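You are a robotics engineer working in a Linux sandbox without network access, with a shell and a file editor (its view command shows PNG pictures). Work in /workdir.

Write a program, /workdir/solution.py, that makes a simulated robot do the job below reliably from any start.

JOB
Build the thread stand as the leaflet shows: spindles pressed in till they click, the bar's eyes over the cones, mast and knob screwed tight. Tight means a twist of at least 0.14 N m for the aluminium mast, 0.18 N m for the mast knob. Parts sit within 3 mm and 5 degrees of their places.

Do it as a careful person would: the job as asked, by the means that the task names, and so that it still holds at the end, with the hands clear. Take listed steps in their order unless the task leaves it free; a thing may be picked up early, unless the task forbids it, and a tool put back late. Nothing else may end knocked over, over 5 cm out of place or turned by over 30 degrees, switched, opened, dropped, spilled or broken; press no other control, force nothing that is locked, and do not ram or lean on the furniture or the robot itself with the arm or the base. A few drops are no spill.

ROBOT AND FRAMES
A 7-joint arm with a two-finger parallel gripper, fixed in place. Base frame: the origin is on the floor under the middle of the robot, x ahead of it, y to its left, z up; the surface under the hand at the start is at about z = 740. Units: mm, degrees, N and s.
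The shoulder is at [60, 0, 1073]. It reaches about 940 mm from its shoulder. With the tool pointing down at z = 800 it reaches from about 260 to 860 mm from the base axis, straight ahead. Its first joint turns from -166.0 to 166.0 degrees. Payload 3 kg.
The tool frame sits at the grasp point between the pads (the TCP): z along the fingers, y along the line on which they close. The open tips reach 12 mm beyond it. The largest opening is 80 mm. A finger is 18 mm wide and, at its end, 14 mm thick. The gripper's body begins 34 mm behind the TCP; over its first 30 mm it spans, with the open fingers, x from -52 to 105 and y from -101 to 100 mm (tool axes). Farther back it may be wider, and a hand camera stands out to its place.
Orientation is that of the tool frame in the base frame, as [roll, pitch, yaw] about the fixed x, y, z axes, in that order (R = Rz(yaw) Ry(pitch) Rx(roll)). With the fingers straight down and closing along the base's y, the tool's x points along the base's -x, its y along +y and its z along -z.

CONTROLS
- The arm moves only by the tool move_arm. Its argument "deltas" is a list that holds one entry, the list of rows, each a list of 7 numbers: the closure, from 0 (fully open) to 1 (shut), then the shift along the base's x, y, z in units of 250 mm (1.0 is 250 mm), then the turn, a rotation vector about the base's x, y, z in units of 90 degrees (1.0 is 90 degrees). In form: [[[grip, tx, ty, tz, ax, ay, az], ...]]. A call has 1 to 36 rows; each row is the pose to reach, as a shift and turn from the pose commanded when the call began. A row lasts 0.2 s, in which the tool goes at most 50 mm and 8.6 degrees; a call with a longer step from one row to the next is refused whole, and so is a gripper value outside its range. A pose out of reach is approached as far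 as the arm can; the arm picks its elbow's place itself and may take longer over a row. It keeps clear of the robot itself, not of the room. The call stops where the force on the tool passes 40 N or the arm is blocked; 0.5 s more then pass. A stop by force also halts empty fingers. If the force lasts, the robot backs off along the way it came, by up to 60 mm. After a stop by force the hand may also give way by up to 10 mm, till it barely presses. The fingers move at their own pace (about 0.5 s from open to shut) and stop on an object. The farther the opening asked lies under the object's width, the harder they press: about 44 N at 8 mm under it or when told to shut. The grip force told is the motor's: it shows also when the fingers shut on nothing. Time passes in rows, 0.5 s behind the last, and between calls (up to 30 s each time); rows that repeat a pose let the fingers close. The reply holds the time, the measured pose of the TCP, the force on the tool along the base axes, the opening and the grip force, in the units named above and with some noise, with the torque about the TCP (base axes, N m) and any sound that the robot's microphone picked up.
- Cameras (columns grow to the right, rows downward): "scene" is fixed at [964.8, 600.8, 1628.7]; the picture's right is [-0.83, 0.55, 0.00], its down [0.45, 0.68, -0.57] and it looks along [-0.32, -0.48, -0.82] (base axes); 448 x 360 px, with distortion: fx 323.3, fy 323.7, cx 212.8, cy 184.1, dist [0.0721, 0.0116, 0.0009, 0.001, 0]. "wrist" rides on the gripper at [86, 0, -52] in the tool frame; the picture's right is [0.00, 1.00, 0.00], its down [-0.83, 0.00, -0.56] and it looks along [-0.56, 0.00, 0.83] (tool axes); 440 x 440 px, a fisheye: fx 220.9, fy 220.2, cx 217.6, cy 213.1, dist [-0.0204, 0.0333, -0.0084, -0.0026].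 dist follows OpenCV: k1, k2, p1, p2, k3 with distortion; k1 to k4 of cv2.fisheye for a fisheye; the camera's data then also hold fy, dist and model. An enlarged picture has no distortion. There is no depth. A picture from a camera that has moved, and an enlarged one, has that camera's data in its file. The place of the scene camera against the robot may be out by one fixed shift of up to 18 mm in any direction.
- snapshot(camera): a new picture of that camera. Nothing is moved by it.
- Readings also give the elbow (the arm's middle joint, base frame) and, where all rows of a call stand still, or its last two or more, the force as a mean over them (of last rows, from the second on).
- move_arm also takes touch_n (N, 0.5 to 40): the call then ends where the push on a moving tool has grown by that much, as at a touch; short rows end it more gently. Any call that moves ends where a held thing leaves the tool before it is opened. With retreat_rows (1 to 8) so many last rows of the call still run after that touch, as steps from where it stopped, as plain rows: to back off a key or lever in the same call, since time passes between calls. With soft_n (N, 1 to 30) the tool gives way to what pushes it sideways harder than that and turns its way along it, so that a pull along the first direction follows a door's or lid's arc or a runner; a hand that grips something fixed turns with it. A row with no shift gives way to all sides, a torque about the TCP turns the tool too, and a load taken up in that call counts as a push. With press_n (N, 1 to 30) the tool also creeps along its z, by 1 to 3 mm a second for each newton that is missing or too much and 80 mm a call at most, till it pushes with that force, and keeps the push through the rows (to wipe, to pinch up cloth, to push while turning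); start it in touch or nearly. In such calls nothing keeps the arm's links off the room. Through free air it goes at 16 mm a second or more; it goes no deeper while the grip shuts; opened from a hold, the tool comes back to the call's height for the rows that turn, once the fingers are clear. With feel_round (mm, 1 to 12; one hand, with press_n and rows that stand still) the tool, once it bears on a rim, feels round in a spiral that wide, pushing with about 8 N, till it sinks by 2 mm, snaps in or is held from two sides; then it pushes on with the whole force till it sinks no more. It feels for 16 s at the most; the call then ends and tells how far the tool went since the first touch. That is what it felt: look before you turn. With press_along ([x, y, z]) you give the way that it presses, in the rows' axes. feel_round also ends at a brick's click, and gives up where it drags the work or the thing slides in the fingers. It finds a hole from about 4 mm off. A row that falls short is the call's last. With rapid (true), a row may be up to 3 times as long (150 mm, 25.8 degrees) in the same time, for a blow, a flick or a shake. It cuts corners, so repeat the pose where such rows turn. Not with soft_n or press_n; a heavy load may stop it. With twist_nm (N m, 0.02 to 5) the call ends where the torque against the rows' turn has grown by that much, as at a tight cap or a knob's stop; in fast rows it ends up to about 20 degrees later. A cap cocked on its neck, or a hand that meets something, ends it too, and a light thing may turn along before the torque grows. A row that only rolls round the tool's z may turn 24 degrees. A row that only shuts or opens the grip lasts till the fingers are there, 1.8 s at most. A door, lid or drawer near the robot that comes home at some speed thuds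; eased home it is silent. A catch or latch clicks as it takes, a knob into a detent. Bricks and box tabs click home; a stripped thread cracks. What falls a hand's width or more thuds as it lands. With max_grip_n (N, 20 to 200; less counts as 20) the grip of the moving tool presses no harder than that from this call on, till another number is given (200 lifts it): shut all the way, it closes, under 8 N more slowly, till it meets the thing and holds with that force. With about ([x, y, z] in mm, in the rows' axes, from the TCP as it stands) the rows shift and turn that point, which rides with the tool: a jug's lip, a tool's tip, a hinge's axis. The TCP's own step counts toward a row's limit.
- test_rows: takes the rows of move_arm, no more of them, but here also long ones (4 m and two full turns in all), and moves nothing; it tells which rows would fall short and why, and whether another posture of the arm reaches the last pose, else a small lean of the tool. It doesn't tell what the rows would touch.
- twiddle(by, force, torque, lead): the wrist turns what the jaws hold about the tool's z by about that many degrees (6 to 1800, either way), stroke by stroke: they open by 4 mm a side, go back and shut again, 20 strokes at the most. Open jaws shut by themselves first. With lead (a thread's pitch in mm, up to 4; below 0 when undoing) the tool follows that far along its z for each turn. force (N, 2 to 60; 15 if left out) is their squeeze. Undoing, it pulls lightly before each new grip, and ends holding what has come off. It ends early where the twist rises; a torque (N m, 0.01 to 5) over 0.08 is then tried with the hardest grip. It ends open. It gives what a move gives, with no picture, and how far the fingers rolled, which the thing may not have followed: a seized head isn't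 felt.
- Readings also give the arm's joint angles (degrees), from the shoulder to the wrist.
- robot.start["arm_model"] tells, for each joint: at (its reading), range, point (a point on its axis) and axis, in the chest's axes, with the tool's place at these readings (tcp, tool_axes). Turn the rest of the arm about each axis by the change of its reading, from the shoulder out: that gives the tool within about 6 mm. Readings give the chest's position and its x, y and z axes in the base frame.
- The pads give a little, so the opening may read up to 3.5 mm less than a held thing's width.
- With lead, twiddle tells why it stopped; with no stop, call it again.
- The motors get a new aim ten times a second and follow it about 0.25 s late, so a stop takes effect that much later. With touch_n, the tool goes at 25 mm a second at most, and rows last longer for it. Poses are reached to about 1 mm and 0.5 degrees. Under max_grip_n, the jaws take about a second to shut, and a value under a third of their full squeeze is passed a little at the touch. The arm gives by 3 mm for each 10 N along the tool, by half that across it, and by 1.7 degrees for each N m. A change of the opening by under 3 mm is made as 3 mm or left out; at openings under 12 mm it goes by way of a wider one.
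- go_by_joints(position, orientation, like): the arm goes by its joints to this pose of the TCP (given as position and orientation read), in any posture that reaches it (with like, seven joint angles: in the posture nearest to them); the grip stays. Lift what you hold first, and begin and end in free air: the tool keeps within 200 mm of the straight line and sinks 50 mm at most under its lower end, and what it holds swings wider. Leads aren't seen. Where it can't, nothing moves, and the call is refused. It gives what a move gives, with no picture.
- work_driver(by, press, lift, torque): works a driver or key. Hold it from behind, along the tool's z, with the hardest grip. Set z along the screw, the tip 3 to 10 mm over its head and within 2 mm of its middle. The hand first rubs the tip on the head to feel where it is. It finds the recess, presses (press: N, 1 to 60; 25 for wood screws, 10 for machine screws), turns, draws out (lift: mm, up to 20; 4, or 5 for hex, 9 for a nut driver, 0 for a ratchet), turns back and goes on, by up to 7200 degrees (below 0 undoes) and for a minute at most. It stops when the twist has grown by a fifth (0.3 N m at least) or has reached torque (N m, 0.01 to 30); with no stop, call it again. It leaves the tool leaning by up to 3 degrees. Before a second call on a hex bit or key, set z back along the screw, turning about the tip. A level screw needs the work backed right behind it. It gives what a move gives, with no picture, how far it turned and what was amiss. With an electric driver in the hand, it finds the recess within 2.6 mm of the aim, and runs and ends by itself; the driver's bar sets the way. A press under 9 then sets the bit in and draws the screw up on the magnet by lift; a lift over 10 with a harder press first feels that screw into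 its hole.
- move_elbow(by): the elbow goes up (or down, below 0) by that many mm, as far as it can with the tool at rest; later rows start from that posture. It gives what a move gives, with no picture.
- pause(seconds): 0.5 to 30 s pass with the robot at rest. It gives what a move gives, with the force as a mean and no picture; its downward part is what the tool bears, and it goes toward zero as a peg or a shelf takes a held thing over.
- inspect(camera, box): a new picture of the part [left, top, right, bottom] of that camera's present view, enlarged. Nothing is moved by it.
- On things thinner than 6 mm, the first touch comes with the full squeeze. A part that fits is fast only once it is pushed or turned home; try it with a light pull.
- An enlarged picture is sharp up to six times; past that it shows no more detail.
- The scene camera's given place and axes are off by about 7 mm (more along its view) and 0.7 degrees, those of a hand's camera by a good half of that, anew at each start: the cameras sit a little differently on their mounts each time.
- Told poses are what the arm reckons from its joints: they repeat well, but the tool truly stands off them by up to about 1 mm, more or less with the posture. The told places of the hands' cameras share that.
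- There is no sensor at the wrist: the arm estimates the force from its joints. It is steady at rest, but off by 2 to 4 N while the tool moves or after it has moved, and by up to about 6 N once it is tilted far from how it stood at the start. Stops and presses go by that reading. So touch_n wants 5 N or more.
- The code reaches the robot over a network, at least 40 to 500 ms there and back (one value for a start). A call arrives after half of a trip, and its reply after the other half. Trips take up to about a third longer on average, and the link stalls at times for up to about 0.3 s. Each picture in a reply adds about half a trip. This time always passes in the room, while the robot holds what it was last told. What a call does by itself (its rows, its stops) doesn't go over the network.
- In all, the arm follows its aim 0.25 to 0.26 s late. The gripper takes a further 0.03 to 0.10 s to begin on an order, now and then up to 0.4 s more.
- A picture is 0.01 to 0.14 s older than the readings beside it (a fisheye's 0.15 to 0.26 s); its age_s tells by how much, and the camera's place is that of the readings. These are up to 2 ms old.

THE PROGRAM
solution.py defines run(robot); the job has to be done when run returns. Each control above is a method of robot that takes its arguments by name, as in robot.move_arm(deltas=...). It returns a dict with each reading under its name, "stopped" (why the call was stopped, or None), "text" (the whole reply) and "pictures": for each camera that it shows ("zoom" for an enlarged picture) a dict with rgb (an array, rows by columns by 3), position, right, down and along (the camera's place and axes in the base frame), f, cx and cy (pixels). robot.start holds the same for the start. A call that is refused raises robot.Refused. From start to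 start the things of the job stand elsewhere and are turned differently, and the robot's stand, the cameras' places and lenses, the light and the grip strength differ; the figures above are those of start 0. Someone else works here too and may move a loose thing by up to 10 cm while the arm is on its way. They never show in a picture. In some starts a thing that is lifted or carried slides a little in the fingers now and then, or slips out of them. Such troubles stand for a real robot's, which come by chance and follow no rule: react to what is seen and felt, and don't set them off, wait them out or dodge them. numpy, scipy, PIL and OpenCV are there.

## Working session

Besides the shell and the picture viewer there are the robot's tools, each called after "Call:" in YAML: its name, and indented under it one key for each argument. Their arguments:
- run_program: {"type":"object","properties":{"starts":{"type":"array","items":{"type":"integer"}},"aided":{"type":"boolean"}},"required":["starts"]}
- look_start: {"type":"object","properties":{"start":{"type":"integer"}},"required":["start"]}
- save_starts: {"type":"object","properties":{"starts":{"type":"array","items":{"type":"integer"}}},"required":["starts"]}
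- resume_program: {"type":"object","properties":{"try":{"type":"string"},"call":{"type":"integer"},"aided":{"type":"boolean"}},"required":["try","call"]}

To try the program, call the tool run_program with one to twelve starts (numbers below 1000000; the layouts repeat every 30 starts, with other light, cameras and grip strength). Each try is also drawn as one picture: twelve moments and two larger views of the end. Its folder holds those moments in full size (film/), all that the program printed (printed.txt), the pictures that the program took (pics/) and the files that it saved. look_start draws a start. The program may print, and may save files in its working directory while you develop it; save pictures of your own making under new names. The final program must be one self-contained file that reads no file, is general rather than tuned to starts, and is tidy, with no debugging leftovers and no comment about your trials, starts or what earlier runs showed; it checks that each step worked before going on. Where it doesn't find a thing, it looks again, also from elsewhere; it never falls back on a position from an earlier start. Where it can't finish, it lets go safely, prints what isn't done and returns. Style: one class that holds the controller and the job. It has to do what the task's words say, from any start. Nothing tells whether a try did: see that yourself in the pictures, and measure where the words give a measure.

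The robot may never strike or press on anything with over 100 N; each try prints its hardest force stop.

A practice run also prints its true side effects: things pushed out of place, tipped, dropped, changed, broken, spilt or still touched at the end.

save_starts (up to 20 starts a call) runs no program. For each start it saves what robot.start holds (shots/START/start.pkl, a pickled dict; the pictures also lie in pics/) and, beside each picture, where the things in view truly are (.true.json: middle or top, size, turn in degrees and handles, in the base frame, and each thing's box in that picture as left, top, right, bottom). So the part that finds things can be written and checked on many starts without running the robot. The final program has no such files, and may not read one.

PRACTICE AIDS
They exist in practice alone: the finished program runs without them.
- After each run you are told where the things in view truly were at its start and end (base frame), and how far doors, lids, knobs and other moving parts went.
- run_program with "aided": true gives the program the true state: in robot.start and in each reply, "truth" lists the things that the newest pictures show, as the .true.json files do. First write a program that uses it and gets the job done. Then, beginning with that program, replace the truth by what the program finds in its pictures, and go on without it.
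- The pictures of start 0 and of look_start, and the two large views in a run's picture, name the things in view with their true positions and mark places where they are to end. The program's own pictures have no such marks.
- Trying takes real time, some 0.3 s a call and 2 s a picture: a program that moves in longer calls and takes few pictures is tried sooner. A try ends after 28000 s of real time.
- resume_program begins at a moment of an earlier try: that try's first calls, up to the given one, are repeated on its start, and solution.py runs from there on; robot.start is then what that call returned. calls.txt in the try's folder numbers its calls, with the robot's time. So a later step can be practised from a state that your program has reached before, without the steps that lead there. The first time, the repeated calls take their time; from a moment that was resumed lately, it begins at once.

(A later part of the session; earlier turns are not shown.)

```bash
cd /workdir && cat src/e_find.py src/f_plan.py
```

```text
    # ------------------------------------------------------------------ finding things

    def centre(self, name):
        return apply(self.things[name], [self.middle(name)])[0]

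    def picture_of(self, name):
        return self.close_up(self.centre(name), 1.15 * np.ptp(self.bounds(kind_of(name)), axis=0).max() + 35)

    def overview(self, bearing, radius=640.0):
        """A wide picture, looking straight down."""
        axes = tool_axes(bearing, 34.0)
        self.travel(pose(yawed(bearing) @ (radius, 0, TABLE + 450) - axes @ CAMERA_AT, axes))
        return self.close_up(yawed(bearing) @ (radius + 60, 0, TABLE), 640)

    def find(self, name, views):
        """Looks for a thing in these views: first at its last place, then everywhere."""
        if name in self.things:
            last = self.things[name]
            where = self.climb(name, last[None], views, self.slack(name))[0]
            if self.score(name, where[None], views, 2.0)[0] > FOUND + 0.1:
                self.things[name] = last if near(where, last, 2, 1) else where
                return True
        where, score = self.search(name, views)
        if score > FOUND:
            self.things[name] = where
        return score > FOUND

    def find_work(self):
        """Finds the leaflet and the foot, beginning where the scene camera is aimed."""
        scene = self.lenses['scene']
        aim = scene['eye'] + scene['axes'][2] * (TABLE - scene['eye'][2]) / scene['axes'][2, 2]
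        for aside in (0, 30, -30, 60, -60):
            views = [self.overview(bearing_of(aim) + aside), self.snapshot()]
            self.find('leaflet', views)
            if self.find('foot', views):
                self.things.pop('leaflet', None)
                return views[1]
        raise Setback('the foot is not found')

    def find_boards(self, views):
        """Finds the two boards. The rack is the one, and lies the way round, that shows its parts."""
        if 'rack' in self.things and self.score('rack', self.things['rack'][None], views, 3.0)[0] > FOUND:
            return
        self.things.pop('rack', None)
        boards = [self.things.pop(name) for name in [n for n in ('tray', 'other tray') if self.find(n, views)]]
        ways = [(i, board @ pose(axes=yawed(flip))) for i, board in enumerate(boards) for flip in (0.0, 180.0)]
        scores = [sum(self.score(name, (rack @ pose(place))[None], views, 4.0)[0] for name, place in ON_RACK.items())
                  for _, rack in ways]
        if max(scores, default=0) > FOUND:
            index, self.things['rack'] = ways[np.argmax(scores)]
            self.things.update({name: self.things['rack'] @ pose(place) for name, place in ON_RACK.items()
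                                if name not in (*self.built, self.held)})
            del boards[index]
        self.things.update(zip(('tray', 'other tray'), boards))

    def find_parts(self):
        """Finds the boards and the loose parts in the overviews. Tells whether none is missing."""
        self.find_boards(self.overviews)
        return all([name in self.things and kind_of(name) in ('spindle', 'mast') or self.find(name, self.overviews)
                    for name in SEATS if name not in (*self.built, self.held)])

    def survey(self):
        """Looks down on the work from several sides and finds all that is not yet built."""
        views = [] if 'foot' in self.things else [self.find_work()]
        bearing = bearing_of(self.centre('foot'))
        for stations in (((23, 640), (0, 640), (-23, 640)), ((-40, 560), (-12, 740), (12, 740), (40, 560), (0, 520))):
            views += [self.overview(bearing + aside, radius) for aside, radius in stations]
            self.overviews = [view for view in views if not view['model']]
            if all([self.find('leaflet', views), self.find('foot', self.overviews), self.find_parts()]):
                break
        if 'leaflet' not in self.things or 'mast' not in self.things and not self.calibrated:
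            raise Setback('the tall things are not found')
        self.floor = TABLE
        self.first_overviews = self.first_overviews or self.overviews
        self.move_built()

    def calibrate(self):
        """Looks at the foot from all round, which gives both its place and how the hand camera is mounted."""
        def seen_in(view):
            where = self.climb('foot', self.things['foot'][None], [view], 1.5 * self.slack('foot'), blur=5.0, tries=200)
            return self.fit('foot', where[0], [view], self.slack('foot'))
        views, seen_at = [], []
        for _ in range(5):
            self.go_to_view(self.centre('foot'), 'foot', views, tilts=(-15, 0, 34), yaw_apart=80)
            views.append(self.close_up(self.centre('foot'), 210))
            seen_at.append(seen_in(views[-1]))
            if self.score('foot', seen_at[-1][None], views[-1:])[0] < FOUND:
                raise Setback('the foot does not show where it was')
        where = self.fit('foot', on_table(seen_at[-1]), views, FLAT_SLACK, seen_at=seen_at)
        seen_at = [where] * len(views) + [self.climb('foot', where[None], [view], FLAT_SLACK)[0] for view in self.overviews]
        where = self.fit('foot', where, views + self.overviews, FLAT_SLACK, seen_at=seen_at)
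        if min(self.score('foot', where[None], [view])[0] for view in views) < FOUND:
            self.camera_error = np.zeros(6)
            raise Setback('the views of the foot do not agree')
        self.things['foot'], self.calibrated = where, True
        self.things['leaflet'] = self.climb('leaflet', on_table(self.things['leaflet'])[None], self.overviews, FLAT_SLACK)[0]
        for name in ('rack', 'tray', 'other tray'):
            self.things.pop(name, None)
        self.find_parts()

    def move_built(self):
        self.things.update({name: self.seat(name) for name in self.built})

    def lookalikes(self, name, views):
        """Poses that the first looks at a part may confuse with its last one, the likeliest first.

        It may be nearer or farther. A long one that lies may be shifted along itself, and be turned over. The bar on
        the mast may point any way.
        """
        last, centre, size = self.things[name], self.centre(name), np.ptp(self.bounds(kind_of(name)), axis=0)
        if name not in SEATS or len(views) > 2:
            return np.array([last])
        along, ray = last[:3, size.argmax()], unit(centre - views[0]['eye'])
        up, turns, slides = unit(UP - along[2] * along), [np.eye(3)], [0]
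        if name == 'bar' and centre[2] > TABLE + SEATS[name][2]:
            turns = yawed(np.arange(-90, 90, 5.0))
        elif size.max() > 60 and abs(along[2]) < 0.5:
            slides = np.arange(-40, 41, 4)
            level = np.c_[along, np.cross(up, along), up] @ last[:3, :3].T
            turns += [level, turn(90 * along) @ level] if name == 'bar' else [turn(180 * up)]
        depths = np.arange(-15, 16, 3) if len(views) > 1 else [0]
        poses = np.array([pose(centre + depth * ray + slide * along, turned) @ shifted(last, -centre)
                          for turned, depth, slide in itertools.product(turns, depths, slides)])
        return poses[np.argsort(-self.score(name, poses, views, 2.0))]

    def refine(self, name, views):
        """Fits a thing's pose to close views. Tells whether each of them shows it there.

        Where the views leave a doubt, the thing is taken to stand upright.
        """
        last, slack = self.things[name], self.slack(name)
        ends = self.climb(name, np.array([last, last, *self.lookalikes(name, views)[:3]]), views, slack, blur=2.5)[:1]
        if name == 'knob':
            leans = np.vstack([ring(0, 0, 0, lean, count)[:, :3] for lean, count in ((0, 1), (15, 6), (30, 10), (90, 10), (180, 1))])
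            starts = pose(apply(ends[0], [self.middle(name)]), turn(leans)) @ pose(-self.middle(name))
            ends = self.climb(name, starts, views, slack / 2, blur=1.5, tries=30)[:4]
        fits = [self.fit(name, where, views, slack) for where in ends]
        for where in (*fits, last):
            if angle_between(where[:3, 2], UP) < 12:
                where = self.nudged(name, where, np.r_[0, 0, 0, swing(where[:3, 2], UP)])
                fits.append(self.fit(name, where, views, slack * (1, 1, 1, 0, 0, 1)))
        scores = np.array([[self.score(name, where[None], [view])[0] for view in views] for where in fits])
        tilts = angle_between(np.array(fits)[:, :3, 2], UP)
        best = np.argmax(scores.mean(axis=1) + 0.05 * (tilts < 0.01) + 0.05 * (tilts < 45))
        if scores[best].mean() < FOUND + 0.03 * (len(views) > 1) or scores[best].min() < 0.65 * FOUND:
            return False
        self.things[name] = fits[best]
        self.move_built()
        return True

    def measure(self, name):
        """Looks at a thing from two sides. Gives the views, or None if it is not at its last place."""
        views = []
        for _ in range(2):
            self.go_to_view(self.centre(name), name, views, 215 + self.middle(name)[2] * 0.8)
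            views.append(self.picture_of(name))
            if not self.refine(name, views):
                return None
        return views

    def guesses(self, name):
        """Where a thing may be: at its last place, where a new survey shows it, or in one of its own places."""
        yield self.things.get(name)
        for _ in range(2):
            if name != 'foot':
                self.things.pop(name, None)
            self.survey()
            yield self.things.get(name)
            if name in self.things and name in SEATS:
                self.ruled_out.append((name, self.centre(name)))
            if name in ON_RACK and 'rack' in self.things:
                yield self.things['rack'] @ pose(ON_RACK[name])
            if name in SEATS:
                yield self.seat(name)

    def locate(self, name):
        """Measures a thing, and searches for it if it has been moved. Gives the views."""
        self.ruled_out = []
        for guess in self.guesses(name):
            if guess is not None:
                self.things[name] = guess
                views = self.measure(name)
                if views:
                    return views
        if name != 'foot':
            self.things.pop(name, None)
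        raise Setback(f'the {name} is not found')

    # ------------------------------------------------------------------ choosing grips

    def seat(self, name):
        return self.things['foot'] @ pose(SEATS[name])

    def world_at(self, name):
        """The things as they will stand when a part's turn has come."""
        earlier = itertools.takewhile(lambda other: other != name, SEATS)
        return {**self.things, **{other: self.seat(other) for other in earlier}}

    def best_tool(self, name, where, in_hand, rise, things):
        """The best tool pose for holding a part at a pose, to be reached straight down from `rise` mm higher.

        Gives its merit and the pose, or None.
        """
        yaws = np.arange(0, 360, 5.0 if kind_of(name) in TURNED else 180.0)
        tools = where @ pose(axes=yawed(yaws)) @ np.linalg.inv(in_hand)
        tools = tools[tools[:, 2, 2] < 0.05]
        opening, merit = self.opening_for(name, in_hand), np.zeros(len(tools))
        if name in things:
            things = {**things, name: where}
        for height in (0, 6, *np.linspace(0, rise, 2 + int(rise / 30))[1:]):
            if not len(tools):
                return None
            raised = shifted(tools, UP * height)
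            joints, room = self.postures(raised) if height in (0, rise) else (None, np.full(len(tools), 20))
            gap = self.clearance(raised, joints, opening, things=things, cap=10.0)
            merit = merit + (gap + np.minimum(room, 20) / 4) * (1 if height in (0, 6) else 1 / (1 + int(rise / 30)))
            if height == 0:
                merit -= np.abs(joints[:, 6] - self.joints[6]) / 120
            good = (gap > (1.2 if height == 0 else 2.5)) & (room > 5)
            tools, merit = tools[good], merit[good]
        return (merit.max(), tools[merit.argmax()]) if len(tools) else None

    @staticmethod
    def holds(name):
        """The ways to have a part in the hand, the straight ones first, as (merit, its pose in the tool frame).

        From the side, the mast is only taken square by its shaft, which the pads' groove then keeps in line.
        """
        points, rolls = HANDLING[kind_of(name)].points, BAR_ROLLS if name == 'bar' else (0,)
        for roll, tilt, (rank, (x, z)), side in itertools.product(rolls, GRIP_TILTS, enumerate(points), (1.0, -1.0)):
            suits = {'bar': tilt < 40, 'mast': tilt == 90 if x else tilt < 40}.get(name, tilt > 40 or not x)
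            if suits and (tilt or side > 0):
                tool = pose((0, 0, 4), turn([float(roll), 0, 0])) @ pose((-side * x, 0, z - 4), tool_axes(0.0, side * tilt))
                yield -2 * rank - tilt / 6 - 6 * (tilt > 0) - abs(roll), np.linalg.inv(tool)

    def grips(self, name, where, things, holds=None):
        """The ways to pick a part up, as (merit, tool pose, the part in the hand)."""
        for merit, in_hand in self.holds(name) if holds is None else holds:
            if abs(angle_between(in_hand[:3, 2], -UP) - angle_between(where[:3, 2], UP)) < 70:
                best = self.best_tool(name, where, in_hand, 2 * HOVER, things)
                if best:
                    yield best[0] + merit, best[1], in_hand

    def seat_tool(self, name, in_hand, things):
        """The best tool pose for taking a part down to its seat, with its merit."""
        handling = HANDLING[kind_of(name)]
        rise = handling.entry - handling.low + HOVER
        return self.best_tool(name, shifted(self.seat(name), UP * handling.low), in_hand, rise, things)

    def direct_grip(self, name, where, things):
        """The best grip that serves both to pick a part up and to seat it, or None."""
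        options = []
        for merit, tool, in_hand in self.grips(name, where, things):
            at_seat = self.seat_tool(name, in_hand, things)
            if at_seat:
                options.append((merit + at_seat[0], tool, in_hand))
                if len(options) >= 8 or options[-1][0] > 72:
                    break
        return max(options, key=lambda option: option[0], default=None)

    @staticmethod
    def room_at(places, things):
        """The distance from places to the nearest of these (name, pose) things, up to 130 mm."""
        gaps = [distance_to(kind_of(name), apply(np.linalg.inv(where), places)) for name, where in things]
        return np.min(gaps, axis=0, initial=130.0)

    def free_poses(self, name):
        """Poses at which a part could be put down, clear of all else: upright and near ones first."""
        kind, things = kind_of(name), self.world_at(name)
        grid = np.array(list(itertools.product(np.arange(-800, 800, 25.0), repeat=2)))
        places = np.c_[grid, np.full(len(grid), TABLE)][np.abs(np.hypot(*grid.T) - 630) < 150]
        places = places[self.colour_share(self.overviews, places, list(COLOURS).index('mat'), 35.0) > 0.8]
        if 'tray' in things:
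            places = np.vstack([places, apply(things['tray'], [(x, y, BOARD) for x in (-50, 0, 50) for y in (-35, 0, 35)])])
        others = [item for item in (*things.items(), *self.things.items()) if item[0] not in (name, 'tray')]
        room = self.room_at(places + 10 * UP, others)
        merit = room - 0.15 * np.linalg.norm(places - self.centre(name), axis=1)
        chosen = []
        for i in np.argsort(-merit):
            if len(chosen) < 8 and room[i] > 65 and all(np.linalg.norm(places[i] - other) > 60 for other in chosen):
                chosen.append(places[i])
        for tilt, height in RESTS[kind][kind in ('spindle', 'mast'):1 + (kind in TURNED)]:
            cradles = apply(things['rack'], [CRADLE]) if kind == 'knob' and tilt and 'rack' in things else ()
            for place in (*cradles, *chosen):
                for yaw in (0,) if kind in TURNED and tilt == 0 else (180, 135, 225, 90, 270, 45, 315, 0):
                    axes = yawed(bearing_of(place) + yaw) @ turn([0.0, tilt, 0])
                    yield pose(place + height * UP - axes @ self.middle(name), axes)

    def parkings(self, name, in_hands):
        """Free poses for a part, each with the first of these grips that gets it there and the tool's pose."""
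        for where in self.free_poses(name):
            bests = ((index, self.best_tool(name, where, in_hand, 2 * HOVER, self.around()))
                     for index, in_hand in enumerate(in_hands))
            yield from itertools.islice(((where, index, best[1]) for index, best in bests if best), 1)

    def best_grips(self, name, where):
        """The best way to pick a part up for each of its tilts in the hand."""
        grips = sorted(self.grips(name, where, self.things), key=lambda grip: -grip[0])
        tilts = [tuple(np.round(in_hand[:3, 2], 2)) for _, _, in_hand in grips]
        return [grip for index, grip in enumerate(grips) if tilts[:index].count(tilts[index]) < 2]

    def parking(self, name, in_hands):
        """Where to put a part so that it can be seated from there, or else after one more move.

        Gives the index of the grip and the tool's pose, or None.
        """
        things = self.world_at(name)
        seating = [hold for hold in self.holds(name) if self.seat_tool(name, hold[1], things)]
        reached = []
        for where, *parking in self.parkings(name, in_hands):
            if any(self.grips(name, where, things, seating)):
                return parking
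            reached.append((where, parking))
        for where, parking in reached[:4]:
            onward = self.parkings(name, [in_hand for _, _, in_hand in self.best_grips(name, where)])
            if any(any(self.grips(name, then, things, seating)) for then, _, _ in onward):
                return parking
        return reached[0][1] if reached and self.held else None

    def shoves(self, name):
        """Strokes of the shut fingers that push a part toward more room, the best first, as first and last tool pose."""
        centre, body = self.centre(name), apply(self.things[name], self.skin_of(name))
        others = {other: where for other, where in self.things.items() if other != name}
        tip = body[:, 2].min() + (0.7 if name == 'bar' else 0.3) * np.ptp(body[:, 2])
        axes = tool_axes(*np.array(list(itertools.product(np.arange(0, 360, 15.0), (0.0, 24, 45)))).T)
        tips = pose(-12 * axes[:, :, 2] + 9 * np.abs(axes[:, 2, :1]) * UP, axes)
        on_edge = name == 'bar' and self.things[name][2, 2] < 0.7

        def merit(way):
            ahead = centre + np.outer((45, 90, 180), way)
            room = self.room_at(ahead + 25 * UP, others.items()) - np.maximum(np.abs(np.hypot(*ahead.T[:2]) - 620) - 120, 0)
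            return room.mean() + 300 * on_edge * abs(way @ self.things[name][:3, 2])
        for way in sorted(ring(0, 0, 0, 1, 24)[:, :3], key=merit, reverse=True):
            gaps = [self.room_at(body + far * way, others.items()).min() for far in (0, 10, 25, 45)]
            lane = body[np.abs((body - centre) @ np.cross(UP, way)) < 12]
            touch = np.r_[centre[:2], tip] + way * ((lane - centre) @ way).min()
            ends = np.array([shifted(tips, touch + far * way) for far in (-24, 5 if on_edge else 30)])
            spare = np.full(len(tips), 99.0 if min(gaps) > min(gaps[0], 0) - 2 else -1.0)
            for (tools, things), height in itertools.product(zip(ends, (self.things, others)), (0, 15, 2 * HOVER)):
                good = spare > 0
                if good.any():
                    raised = shifted(tools[good], height * UP)
                    joints, room = self.postures(raised)
                    gap = self.clearance(raised, joints, 0.0, things=things) - (5 if height else 2)
                    spare[good] = np.minimum(spare[good], np.minimum(gap, room - 5))
            if spare.max() > 0:
                yield ends[:, spare.argmax()]
```

```bash
cd /workdir && ls runs | tail -30; grep -n -i "snap" runs/033_start44/full.txt | head; cat exp/job.py | head -90
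```

```text
022_start40
023_start13
023_start14
023_start15
023_start16
023_start17
023_start3
024_start14
025_start14
026_start14
027_start16
028_start16
029_start16
030_start14
031_start10
031_start11
031_start16
031_start18
031_start4
031_start9
032_start35
032_start40
032_start45
032_start49
033_start31
033_start37
033_start38
033_start42
033_start44
033_start46
6:  #6 snapshot
93:  #49 move_arm {'touch_n': 29} p[627.9, 541.2, 840.8] d[0. 0. 0.] F[-6.2, -5.7, 5.0] T[0.03, -0.11, -0.11] w11.8 g31.0 q[45 61 -2 58  2 61 -5] heard: snap stopped in row 12: the force on the tool changed by as much as was asked; the commanded pose now lies on the row's line, as far along as the tool got
123:  #70 move_arm {'touch_n': 29} p[513.3, 562.6, 827.6] d[0. 0. 0.] F[-2.4, -4.4, 3.8] T[-0.04, 0.14, -0.05] w12.0 g30.8 q[ 54  48  -4  83   4  49 -99] heard: snap stops so far: 1, the hardest at 76 N stopped in row 15: the force on the tool passed its limit at 76 N (the readings are from after the stop); the commanded pose is now the measured one


class Job(Dev):
    true = {}
    raw = []
    saved = []
    def call(self, control, **a):
        r = super().call(control, **a)
        if 'truth' in r and r.get('pictures'):
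            self.raw = r['truth']
        if 'position' not in r and self.verbose:
            print(f'  #{self.n} {control}')
        return r
    def err(self, name):
        if name not in self.things: return 'unknown'
        c = self.centre(name); k = kind_of(name)
        cands = [t for t in self.raw if kind_of(NAMES.get(t['name'], '?')) == k and (k != 'cone' or NAMES[t['name']] == name)]
        s = f'at {c} tilt {angle_between(self.things[name][:3, 2], UP):.1f} yaw {bearing_of(self.things[name][:3, 0]):.1f}'
        if not cands: return s
        t = min(cands, key=lambda t: np.linalg.norm(c - t['centre']))
        return s + f" err {c - t['centre']} true yaw {t['yaw']}"
    def say(self, *a):
        print(f"[{self.reading['clock']:.0f}s cpu {time.process_time():.0f}]", *a)
    def refine(self, name, views):
        ok = super().refine(name, views)
        self.say('refine', name, ok, [round(float(self.score(name, self.things[name][None], [v])[0]), 2) for v in views], self.err(name))
        self.keep('refine', name, views)
        return ok
    def keep(self, what, name, views):
        self.saved.append(dict(what=what, name=name, n=self.n, things=dict(self.things), error=self.camera_error.copy(), truth=self.raw, held=self.held, in_hand=self.in_hand, tool=self.tool, joints=self.joints, built=list(self.built), picked=self.picked and tuple(self.picked), misses=self.misses,
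                               views=[{k: (v if k != 'maps' else {}) for k, v in view.items()} for view in views]))
    def close_up(self, *a, **k):
        self.last = super().close_up(*a, **k)
        self.recent = self.recent[-3:] + [self.last]
        return self.last
    recent = []
    def check_hold(self):
        before = self.in_hand.copy(); self.recent = []
        try:
            super().check_hold()
        finally:
            d = self.in_hand @ np.linalg.inv(before)
            self.things[self.held] = self.tool @ self.in_hand
            self.say('check_hold', self.held, 'shift', d[:3, 3], 'turn', turn_vector(d[:3, :3]), 'score', round(float(self.score(self.held, self.things[self.held][None], [self.last], 0.3)[0]), 2), self.err(self.held))
            self.keep('hold', self.held, self.recent); self.saved[-1]['before'] = before; self.recent = []
    def held_pose(self, name, views, swings):
        where, sc = super().held_pose(name, views, swings)
        a = where @ np.linalg.inv(self.picked.in_hand)
        print('       seen %.2f' % sc, len(views[0]), len(swings), a[:3, 3], turn_vector(a[:3, :3]))
        return where, sc
    def search(self, name, views):
        where, sc = super().search(name, views)
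        self.say('search', name, round(float(sc), 2), None if where is None else (apply(where, [self.middle(name)])[0], where[:3, 2]))
        return where, sc
    def survey(self):
        super().survey()
        for n in self.things: self.say('survey', n, self.err(n) if n not in ('leaflet',) else self.things[n][:3, 3])
        self.keep('survey', None, self.overviews)
    def calibrate(self):
        super().calibrate()
        self.say('calibrated', self.camera_error, self.err('foot'))
        self.keep('calibrated', None, [])
    def take(self, name, tool, in_hand, views=()):
        g = np.linalg.inv(in_hand)
        self.say('take', name, 'point', g[:3, 3], 'tilt', round(float(angle_between(g[:3, 2], -UP)), 1), 'tool', tool[:3, 3], 'lean', self.split(tool))
        super().take(name, tool, in_hand, views)
    def mount(self, name):
        self.say('MOUNT', name)
        super().mount(name)
    def make_ready(self, name):
        self.say('make_ready', name)
        super().make_ready(name)
    def lower(self, name, goal):
        self.say('lower', name, goal[:3, 3], self.split(goal), 'foot', self.err('foot'))
        super().lower(name, goal)
    def off_seat(self, name):
        r = super().off_seat(name)
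        self.say('off_seat', name, r)
        return r
    def last_turn(self, name):
        r = super().last_turn(name)
        self.say('last_turn', name, r)
        return r
    def put_down(self, tool):
        self.say('put_down', self.held, (tool @ self.in_hand)[:3, 3])
        super().put_down(tool)


def logged(job, *a):
    import contextlib
```

```bash
cd /workdir && cat src/c_camera.py src/d_match.py
```

```text
    # ------------------------------------------------------------------ pictures

    def view_of(self, picture, wrist):
        view = {key: picture[key] for key in ('f', 'cx', 'cy')}
        view.update(rgb=np.asarray(picture['rgb']), eye=np.array(picture['position'], float),
                    axes=unit([picture[key] for key in ('right', 'down', 'along')]),
                    fy=picture.get('fy', picture['f']), model=picture.get('model'), dist=picture.get('dist'),
                    tool=self.tool if wrist else None, opening=self.opening, load=self.load_points(), maps={})
        return view

    def snapshot(self, camera='wrist'):
        return self.view_of(self.call('snapshot', camera=camera)['pictures'][camera], camera == 'wrist')

    def close_up(self, place, size, camera='wrist'):
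        """An enlarged picture that shows about `size` mm around a place."""
        lens = self.lenses[camera]
        if camera == 'wrist':
            moved = self.tool @ np.linalg.inv(lens['tool'])
            lens = dict(lens, eye=apply(moved, [lens['eye']])[0], axes=lens['axes'] @ moved[:3, :3].T, tool=self.tool)
        middle, distance = self.project(lens, np.asarray(place, float))
        height, width = lens['rgb'].shape[:2]
        half = np.clip(np.arctan(size / 2 / distance) * lens['f'], 36, 140)
        middle = np.clip(middle, half, np.array([width, height]) - half)
        box = [int(round(v)) for v in (*(middle - half), *(middle + half))]
        return self.view_of(self.call('inspect', camera=camera, box=box)['pictures']['zoom'], camera == 'wrist')

    def true_camera(self, view, error=None):
        """A view's eye and axes, with the hand camera's mounting error taken out."""
        if view['tool'] is None:
            return view['eye'], view['axes']
        error, tool = self.camera_error if error is None else error, view['tool'][:3, :3]
        return view['eye'] + tool @ error[:3], view['axes'] @ turn(tool @ error[3:]).T

    def project(self, view, points, error=None):
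        """Pixels of points, and their distances from the camera."""
        eye, axes = self.true_camera(view, error)
        x, y, z = np.moveaxis((points - eye) @ axes.T, -1, 0)
        off_axis, k = np.hypot(x, y) + 1e-9, view['dist']
        if view['model'] == 'fisheye':
            angle = np.minimum(np.arctan2(off_axis, z), 1.5)
            scale = angle * np.polyval([*k[::-1], 1], angle ** 2) / off_axis
        else:
            scale = 1 / np.maximum(z, 0.2 * off_axis)
            if view['model']:
                scale = scale * np.polyval([k[4], k[1], k[0], 1], np.minimum((off_axis * scale) ** 2, 1.5))
        pixels = np.stack([view['f'] * x * scale + view['cx'], view['fy'] * y * scale + view['cy']], axis=-1)
        return pixels, np.hypot(off_axis, z)

    def hidden(self, points, eye, bodies, depth=1.0):
        """Which points lie behind one of these (kind, pose) bodies, seen from the eye(s)."""
        reach = np.linalg.norm(eye - points, axis=-1, keepdims=True)
        steps = np.minimum(np.r_[2:20:2, 20:100:4, 100:340:8], reach - 25)
        rays = points[..., None, :] + steps[..., None] * ((eye - points) / reach)[..., None, :]
        covered = np.zeros(rays.shape[:-1], bool)
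        for kind, where in bodies:
            local = (rays - where[:3, 3]) @ where[:3, :3]
            low, high = self.bounds(kind)
            near = ((local > low) & (local < high)).all(axis=-1)
            if near.any():
                covered[near] |= distance_to(kind, local[near]) < -depth
        return covered.any(axis=-1)

    def bodies(self, *but):
        return [(kind_of(name), where) for name, where in self.around().items() if name not in but]

    def go_to_view(self, place, name=None, others=(), distance=230.0, tilts=(0, 17, 34), yaw_apart=0):
        """Aims the hand camera at a place, from a side that adds to the other views."""
        grid = np.array(list(itertools.product(np.arange(0, 360, 15.0), tilts, (1.0, 1.25, 1.6))))
        axes = tool_axes(grid[:, 0], grid[:, 1])
        eyes = place - (distance * grid[:, 2:]) * (axes @ CAMERA_ALONG)
        goals = pose(eyes - axes @ CAMERA_AT, axes)
        joints, room = self.postures(goals)
        merit = -np.abs(joints - self.joints).sum(axis=1) / 100 - 4 * grid[:, 2]
        if name in SEATS:
            merit -= grid[:, 1] / 15
        for view in others:
            merit += np.minimum(angle_between(view['eye'] - place, eyes - place), 42) / 6
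            merit += np.minimum(angle_between(view['tool'][:3, 0] * (1, 1, 0), axes[..., 0] * (1, 1, 0)), yaw_apart) / 10
        around = place + skin(rounds=[(0, 0, 0, 8, 14, 14)], gap=12.0)
        good = np.flatnonzero(room > 8)
        good = good[self.clearance(goals[good], joints[good], load=self.load_points()) > 22]
        merit[good] -= 12 * self.hidden(around[None], eyes[good, None], self.bodies(name)).mean(axis=1)
        good = good[np.argsort(-merit[good])]
        for best, winding in [(best, False) for best in good[:12]] + [(best, True) for best in good[:3]]:
            rows = self.find_way(goals[best], winding)
            if rows is not None:
                return self.follow(rows)
        raise Setback('no place to look from')

    # ------------------------------------------------------------------ matching shapes to pictures

    def middle(self, name):
        return np.mean(self.bounds(kind_of(name)), axis=0)

    def slack(self, name):
        """How freely a thing's pose is fitted. Till the camera is calibrated, any thing's height is in doubt."""
        return FREE_SLACK if name in SEATS else FLAT_SLACK + np.array([0, 0, 4 * (not self.calibrated), 0, 0, 0])

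    def look_of(self, name, thin=1):
        """A thing's edges and colour spots; for a turned part, as seen from 60 angles off its axis."""
        kind = kind_of(name)
        if (name, thin) not in self.looks:
            if kind in TURNED:
                angles = np.radians(np.arange(1.5, 180, 3))
                eyes = self.middle(name) + 260 * np.c_[np.sin(angles), 0 * angles, np.cos(angles)]
                looks = [turned_look(kind, eye) for eye in eyes]
            else:
                looks = [flat_look(kind)]
            edges = np.array([edge[::thin] for edge, _ in looks])
            spots = np.array([[point for point, _ in spot] for _, spot in looks], float)
            points = np.concatenate([edges[..., :3], spots], axis=1)
            shown = np.ones(points.shape[:2], bool)
            if kind in TURNED:
                shown = ~self.hidden(points, eyes[:, None], [(kind, np.eye(4))], depth=0.4)
            colours = [list(COLOURS).index(colour or name.split()[0]) for _, colour in looks[0][1]]
            self.looks[name, thin] = points, edges[..., 3:], shown, np.array(colours)
        return self.looks[name, thin]

    def outline(self, name, poses, view, thin=1):
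        """For each pose: the edge points and spots in the base frame, the edges' directions, and what shows."""
        points, directions, shown, _ = self.look_of(name, thin)
        eye = apply(np.linalg.inv(poses), [view['eye']])[:, 0] - self.middle(name)
        side, facing = np.zeros(len(poses), int), True
        if name == 'bar':
            half = np.ptp(self.bounds(name), axis=0) / 2
            facing = (np.trunc(1.001 * (points - self.middle(name)) / half) * eye[:, None] > half).any(axis=-1)
        elif kind_of(name) in TURNED:
            side = np.minimum(angle_between(eye, UP) // 3, 59).astype(int)
            poses = poses @ pose(axes=yawed(bearing_of(eye)))
        return apply(poses, points[side]), directions[side] @ np.swapaxes(poses[:, :3, :3], 1, 2), shown[side] & facing

    def open_pixels(self, view, name=None):
        """Where the picture shows neither the hand nor, unless they are sought, its load or the leaflet."""
        in_hand = name is not None and name == self.held
        leaflet = None if in_hand or name == 'leaflet' else self.things.get('leaflet')
        key = 'open', in_hand, leaflet is not None and leaflet.tobytes()
        if key not in view['maps']:
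            mask = np.zeros(view['rgb'].shape[:2], np.uint8)
            mask[3:-3, 3:-3] = 1
            shapes = []
            if view['tool'] is not None:
                fingers = [skin([box], gap=30.0) + (0, view['opening'] / 2, 0) for box in FINGER_BOXES]
                palm = [skin([(-20, 20, y, y + 20, -55, -35.5)], gap=30.0) for y in range(-100, 100, 20)]
                load = [] if in_hand or view['load'] is None else [view['load']]
                shapes = [apply(view['tool'], shape) for shape in fingers + [f * (1, -1, 1) for f in fingers] + palm + load]
                if view['model']:
                    rows, columns = np.indices(mask.shape)
                    mask[np.hypot(columns - view['cx'], rows - view['cy']) > 1.12 * view['f']] = 0
            if leaflet is not None:
                shapes += [apply(leaflet, [(x + dx, p * LEAFLET_LEAN, p * LEAFLET_TOP) for dx in (0, 60) for p in (q, q + 0.25)])
                           for x in np.arange(-LEAFLET_HALF, LEAFLET_HALF, 60) for q in np.arange(0, 1, 0.25)]
            for shape in shapes:
                hull = cv2.convexHull(np.round(self.project(view, shape)[0]).astype(np.int32))
                cv2.fillConvexPoly(mask, hull, 0)
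            view['maps'][key] = cv2.erode(mask, np.ones((5, 5), np.uint8)).astype(bool)
        return view['maps'][key]

    def in_sight(self, view, name, points, at):
        """Which points of a thing, at these pixels, are hidden by neither the hand nor the leaflet."""
        seen = self.open_pixels(view, name)[at]
        if 'leaflet' in self.things:
            leaflet = self.things['leaflet']
            face = leaflet[:3, :3] @ (0, -LEAFLET_TOP, LEAFLET_LEAN)
            before = ((points - leaflet[:3, 3]) @ face) * ((view['eye'] - leaflet[:3, 3]) @ face) > 0
            seen = seen | before & self.open_pixels(view, 'leaflet')[at]
        return seen

    @staticmethod
    def shades(view):
        """The picture at a common brightness."""
        if 'shades' not in view['maps']:
            image = cv2.GaussianBlur(view['rgb'].astype(np.float32), (0, 0), 0.8)
            view['maps']['shades'] = image / (np.median(image) + 30)
        return view['maps']['shades']

    def colour_map(self, view):
        """How well each pixel agrees with each of the colours, from 0 to 1."""
        if 'colours' not in view['maps']:
            logs = np.log(cv2.GaussianBlur(view['rgb'].astype(np.float32), (0, 0), 0.7) + 8)
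            light = logs.mean(axis=2)
            light = light - np.median(light[self.open_pixels(view, 'leaflet')])
            values = np.dstack([logs[..., 0] - logs[..., 1], logs[..., 2] - logs[..., 1], light])
            maps = [np.minimum(values - limits[0::2], limits[1::2] - values) / (0.06, 0.1, 0.3)
                    for limits in np.array(list(COLOURS.values()))]
            view['maps']['colours'] = np.clip(np.min(maps, axis=3) + 0.7, 0, 1).astype(np.float32)
        return view['maps']['colours']

    def edge_map(self, view, blur):
        """Edges as complex numbers that point at twice the angle of their normals, spread by `blur` pixels."""
        blur = 2 ** (np.round(2 * np.log2(max(blur, 1.0))) / 2)
        if blur not in view['maps']:
            image = self.shades(view)
            across, down = (cv2.Sobel(image, cv2.CV_32F, *order) / 8 for order in ((1, 0), (0, 1)))
            field = np.dstack([(across ** 2 - down ** 2).sum(axis=2), 2 * (across * down).sum(axis=2)])
            field /= cv2.dilate(np.linalg.norm(field, axis=2), np.ones((5, 5), np.uint8))[..., None] + 0.02 ** 2
            field = cv2.GaussianBlur(field, (0, 0), blur) * np.hypot(1, blur / 1.1)
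            field = field[..., 0] + 1j * field[..., 1]
            view['maps'][blur] = field / np.maximum(1, np.abs(field))
        return view['maps'][blur]

    @staticmethod
    def pixel_index(view, pixels):
        limits = np.array(view['rgb'].shape[1::-1]) - 1
        columns, rows = np.moveaxis(np.clip(pixels + 0.5, 0, limits).astype(int), -1, 0)
        return rows, columns

    def evidence(self, name, poses, view, blur, thin=1, covered=None):
        """What a view says for a thing at each of these poses.

        Per edge point: how well it lies on an edge (within `blur` mm), the angle that it spans, its distance, whether
        the thing shows it and whether the view does. Then the sum of the spots' colour matches, and their number.
        """
        points, directions, shown = self.outline(name, poses, view, thin)
        count = directions.shape[1]
        pixels, distance = self.project(view, points)
        along = (self.project(view, points[:, :count] + directions)[0] - pixels[:, :count]) @ (1, 1j)
        length = np.abs(along) + 1e-9
        rows, columns = self.pixel_index(view, pixels)
        seen = shown & self.in_sight(view, name, points, (rows, columns))
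        if covered is not None:
            seen &= ~covered
        field = self.edge_map(view, blur * view['f'] / np.median(distance))[rows[:, :count], columns[:, :count]]
        spots = self.colour_map(view)[self.look_of(name, thin)[3], rows[:, count:], columns[:, count:]]
        return (-(field * np.conj(along / length) ** 2).real, length / view['f'], distance[:, :count], shown[:, :count],
                seen[:, :count], (spots * seen[:, count:]).sum(axis=1), seen[:, count:].sum(axis=1))

    def covers(self, name, poses, views):
        """For each view and pose, which of a thing's points lie behind other things."""
        return [self.hidden(self.outline(name, poses, view)[0], view['eye'], self.bodies(name, 'leaflet')) for view in views]

    def score(self, name, poses, views, blur=0.6, thin=1, covers=None):
        """How well a thing at each of these poses explains the views' edges and colours, from 0 to 1."""
        if covers is None:
            covers = self.covers(name, poses, views) if len(poses) == 1 and thin == 1 else [None] * len(views)
        sums = np.zeros((5, len(poses)))
        for view, covered in zip(views, covers):
            edges, span, distance, shown, seen, *spots = self.evidence(name, poses, view, blur, thin, covered)
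            length = span * distance
            sums += [(edges * length * seen).sum(axis=1), (length * seen).sum(axis=1), *spots,
                     (length * shown).sum(axis=1) / len(views)]
        least = sums[4] * (0.3 if len(views) == 1 else 0.9)
        off_colour = 0.85 * (1 - sums[2] / np.maximum(sums[3], 1))
        return np.maximum(sums[0], 0) / np.maximum(sums[1], least) * (1 - off_colour)

    def held_support(self, name, in_hands, looks, blur):
        """For a part at each pose in the hand: the support for its rings and for its flanks, and how much of each shows.

        Each look is a list of like views from different places; an edge counts as far as all of them show it.
        """
        flank = np.abs(self.look_of(name)[1][..., 2]).max(axis=0) > 0.5
        sums = 0
        for views in looks:
            evidence = [self.evidence(name, view['tool'] @ in_hands, view, blur) for view in views]
            _, span, distance, _, seen, _, _ = evidence[-1]
            span = span * seen * np.sqrt(distance / 100)
            edges = np.min([edges for edges, *_ in evidence], axis=0)
            sums = sums + np.array([(edges - 0.1) * span, span]) @ np.c_[~flank, flank]
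        return sums

    def nudged(self, name, poses, by, frame=None):
        """Poses shifted by by[:3] and turned by by[3:], about the thing's middle or in the given frame."""
        if frame is None:
            frame = pose(apply(poses, [self.middle(name)])[..., 0, :])
        shift, twist = (np.einsum('...ij,...j->...i', frame[..., :3, :3], part) for part in (by[..., :3], by[..., 3:]))
        if kind_of(name) in TURNED:
            twist = twist - poses[..., :3, 2] * np.sum(twist * poses[..., :3, 2], axis=-1, keepdims=True)
        return pose(frame[..., :3, 3] + shift, turn(twist)) @ shifted(poses, -frame[..., :3, 3])

    def climb(self, name, poses, views, slack, frame=None, blur=3.0, tries=50):
        """Improves each pose by random steps that shrink; slack gives their first size."""
        random = np.random.default_rng(0)
        covers = [np.repeat(covered, tries, axis=0) for covered in self.covers(name, poses, views)]
        for size in (1, 1, 0.7, 0.7, 0.5, 0.35, 0.25, 0.15):
            steps = random.normal(size=(len(poses), tries, 6)) * slack * size * random.uniform(0.2, 1, (len(poses), tries, 1))
            steps[:, 0] = 0
            trials = self.nudged(name, poses[:, None], steps, frame)
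            scores = self.score(name, trials.reshape(-1, 4, 4), views, blur * size, covers=covers).reshape(len(poses), tries)
            poses = trials[np.arange(len(poses)), scores.argmax(axis=1)]
        return poses[np.argsort(-scores.max(axis=1))]

    def edge_matches(self, name, where, view, reach):
        """Pairs a thing's edge points with the picture's nearest clear edges, up to `reach` mm away."""
        points, directions, shown = (part[0] for part in self.outline(name, where[None], view))
        points, shown = points[:len(directions)], shown[:len(directions)]
        pixels, distance = self.project(view, points)
        along = self.project(view, points + directions)[0] - pixels
        weight = np.linalg.norm(along, axis=1) * distance / view['f']
        keep = shown & (weight > 0.15) & self.in_sight(view, name, points, self.pixel_index(view, pixels))
        others = self.bodies(name, 'leaflet') + ([] if kind_of(name) in TURNED else [(kind_of(name), where)])
        keep[keep] = ~self.hidden(points[keep], self.true_camera(view)[0], others)
        if not keep.any():
            return None
        pixels, normals, scale = pixels[keep], unit(along[keep, ::-1] * (1, -1)), view['f'] / np.median(distance)
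        span = max(1.5, reach * scale)
        offsets = np.arange(-np.ceil(span) - 2, np.ceil(span) + 2.1, 0.5)
        profile = 0
        for aside in (-1.2, 0, 1.2):
            at = (pixels + aside * unit(along[keep]))[:, None] + offsets[:, None] * normals[:, None]
            profile = profile + cv2.remap(self.shades(view), at.astype(np.float32), None, cv2.INTER_LINEAR,
                                          borderMode=cv2.BORDER_REPLICATE) / 3
        slope, offsets = np.linalg.norm(profile[:, 2:] - profile[:, :-2], axis=2), offsets[2:-2]
        before, slope, after = slope[:, :-2], slope[:, 1:-1], slope[:, 2:]
        clear = slope / (slope + 0.04) * (slope >= before) * (slope > after) * (slope > 0.008)
        best = np.arange(len(pixels)), (clear * np.exp(-(offsets / span) ** 2)).argmax(axis=1)
        offset = offsets[best[1]] + 0.25 * (after - before)[best] / np.maximum((2 * slope - before - after)[best], 1e-6)
        return (apply(np.linalg.inv(where), points[keep]), pixels + np.clip(offset, -span - 2, span + 2)[:, None] * normals,
                normals / (0.5 + 0.1 * scale), clear[best] * weight[keep])

    def fit(self, name, where, views, slack, frame=None, reach=2.0, seen_at=None):
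        """Least-squares fit of a pose to the views' edges.

        Given the pose at which each view alone shows the thing, the camera's mounting is fitted too.
        """
        calibrate = seen_at is not None
        spread = np.r_[slack, [5.0] * 3 + [0.6] * 3 if calibrate else [0.0] * 6]
        free = np.flatnonzero(spread)
        known, x = np.r_[np.zeros(6), self.camera_error * (not calibrate)], np.zeros(len(free))
        if calibrate:
            x[-6:] = self.camera_error / spread[6:]

        def unpack(x):
            values = known.copy()
            values[free] += x * spread[free]
            return self.nudged(name, where, values[:6], frame), values[6:]

        def misses(x, matches):
            moved, error = unpack(x)
            return np.concatenate([np.sum((self.project(view, apply(moved, points), error)[0] - pixels) * normals, axis=1)
                                   for view, (points, pixels, normals, _) in matches])
        for part in (1, 1, 0.6, 0.4, 0.3):
            moved, self.camera_error = unpack(x)
            matches = [(view, self.edge_matches(name, seen, view, reach * part))
                       for view, seen in zip(views, seen_at or [moved] * len(views))]
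            matches = [match for match in matches if match[1] is not None]
            if not matches:
                break
            trust = np.concatenate([match[3] for _, match in matches])
            for tolerance in (30, 10, 3) if seen_at else (1.5 * reach * part,) * 3:
                miss = misses(x, matches)
                slopes = np.array([misses(x + step, matches) - miss for step in 0.001 * np.eye(len(x))]) / 0.001
                weighted = slopes * trust / (1 + (miss / tolerance) ** 2)
                x = x - np.linalg.solve(weighted @ slopes.T + np.eye(len(x)), weighted @ miss + x)
            seen_at = None
        moved, self.camera_error = unpack(x)
        return moved

    def search(self, name, views):
        """The pose within reach that best explains the views, and its score. Places that have changed come first."""
        kind, middle = kind_of(name), self.middle(name)
        loose, width = name in SEATS, np.ptp(self.bounds(kind), axis=0)[:2].min()
        step = {'leaflet': 16.0, 'tray': 12.0, 'foot': 8.0, 'cone': 8.0}.get(kind, 5.0)
        places = np.array(list(itertools.product(np.arange(-1000, 1000, step), repeat=2)))
        places = places[(np.hypot(*places.T) < 1000) & (np.hypot(*places.T) > 250)]
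        if 'foot' in self.things and name != 'foot':
            places = places[np.linalg.norm(places - self.things['foot'][:2, 3], axis=1) < (650 if loose else 480)]
        taken = [(self.centre(other), 0.8 * width) for other in self.around() if other != name and kind_of(other) == kind]
        for centre, radius in taken + [(centre, 30) for other, centre in self.ruled_out if other == name]:
            places = places[np.linalg.norm(places - centre[:2], axis=1) > radius]
        colour = np.bincount(self.look_of(name)[3]).argmax()

        def stands_out(centres):
            if kind in ('spindle', 'mast'):
                return self.novelty(views, centres)
            return 1 - 0.9 * self.colour_share(views, centres, colour, width) if kind == 'knob' else np.ones(len(centres))
        found = []
        for (tilt, height), support in itertools.product(RESTS[kind], (0, BOARD, 2 * BOARD) if loose else (0,)):
            round_ = kind in TURNED and tilt % 180 == 0
            yaws = np.arange(0, 180 if kind in ('bar', 'tray') else 360, 360 if round_ else 15 if kind in TURNED else 6.0)
            axes = yawed(yaws) @ turn([tilt, 0.0, 0])
            centres = np.c_[places, np.full(len(places), TABLE + support + height)]
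            share = self.colour_share(views, centres, colour, width / 4)
            weight = stands_out(centres) * (1 + self.novelty(views, centres))
            likely = np.argsort(-share * weight * (share > 0.4))[:min(np.sum(share > 0.4), 24000 // len(axes))]
            poses = pose(centres[likely, None] - axes @ middle, axes).reshape(-1, 4, 4)
            scores = np.concatenate([self.score(name, poses[i:i + 2000], views, 0.7 * step, thin=3)
                                     for i in range(0, len(poses), 2000)] + [[]]) * np.repeat(weight[likely], len(axes))
            best = np.argsort(-scores)[:200]
            found += [(scores[i], poses[i]) for i in best[self.has_room(name, poses[best])]]
        starts, marks = [], np.vstack([middle, np.diag([0, 0, 30] if kind in TURNED else [60, 0, 0])])
        for _, where in sorted(found, key=lambda item: -item[0]):
            if len(starts) < 10 and all(np.abs(apply(where - other, marks)).max() > 2 * step for other in starts):
                starts.append(where)
        if not starts:
            return None, 0.0
        ends = self.climb(name, np.array(starts), views, self.slack(name) * (1 if loose else step / 8), blur=0.6 * step)
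        centres = apply(ends, [middle])[:, 0]
        scores = self.score(name, ends, views, 2.0, covers=self.covers(name, ends, views))
        scores *= self.has_room(name, ends) * stands_out(centres)
        best = np.argmax(scores * (1 + self.novelty(views, centres)) + (scores > FOUND))
        return ends[best], scores[best]

    def has_room(self, name, poses):
        """Which poses do not have a part within another thing, save where it is made to fit."""
        room = np.full(len(poses), np.inf)
        if name in SEATS and name != 'bar':
            core = apply(poses, np.outer((0.4, 1, 1.6), self.middle(name)))
            for kind, where in self.bodies(name):
                if kind in ('rack', 'tray', 'foot', 'leaflet'):
                    room = np.minimum(room, np.median(distance_to(kind, apply(np.linalg.inv(where), core)), axis=1))
        return (room > 2.5) | (poses[:, 2, 2] > 0.9) & (name != 'knob')

    def novelty(self, views, places):
        """How far places look other than in the first overviews, from near 0 to 1."""
        def colours(view):
            at = self.pixel_index(view, self.project(view, places)[0])
            return np.where(self.open_pixels(view)[at][:, None], cv2.GaussianBlur(self.shades(view), (0, 0), 1.8)[at], np.nan)
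        before = np.array([colours(view) for view in self.first_overviews or views])
        change = np.array([np.fmin.reduce(np.linalg.norm(colours(view) - before, axis=2)) for view in views])
        return np.clip(np.nansum(change, axis=0) / (np.isfinite(change).sum(axis=0) + 0.1) / 0.2, 0.05, 1)

    def colour_share(self, views, places, colour, size):
        """The mean share of a colour within `size` mm of places, over the views that show them."""
        total, count = np.zeros((2, len(places)))
        for view in views:
            pixels, distance = self.project(view, places)
            at = self.pixel_index(view, pixels)
            seen = self.open_pixels(view)[at]
            if seen.any():
                blur = size * view['f'] / np.median(distance[seen])
                total += seen * cv2.GaussianBlur(self.colour_map(view)[colour], (0, 0), blur)[at]
                count += seen
        return total / np.maximum(count, 1) - 0.2 / (count + 1)
```

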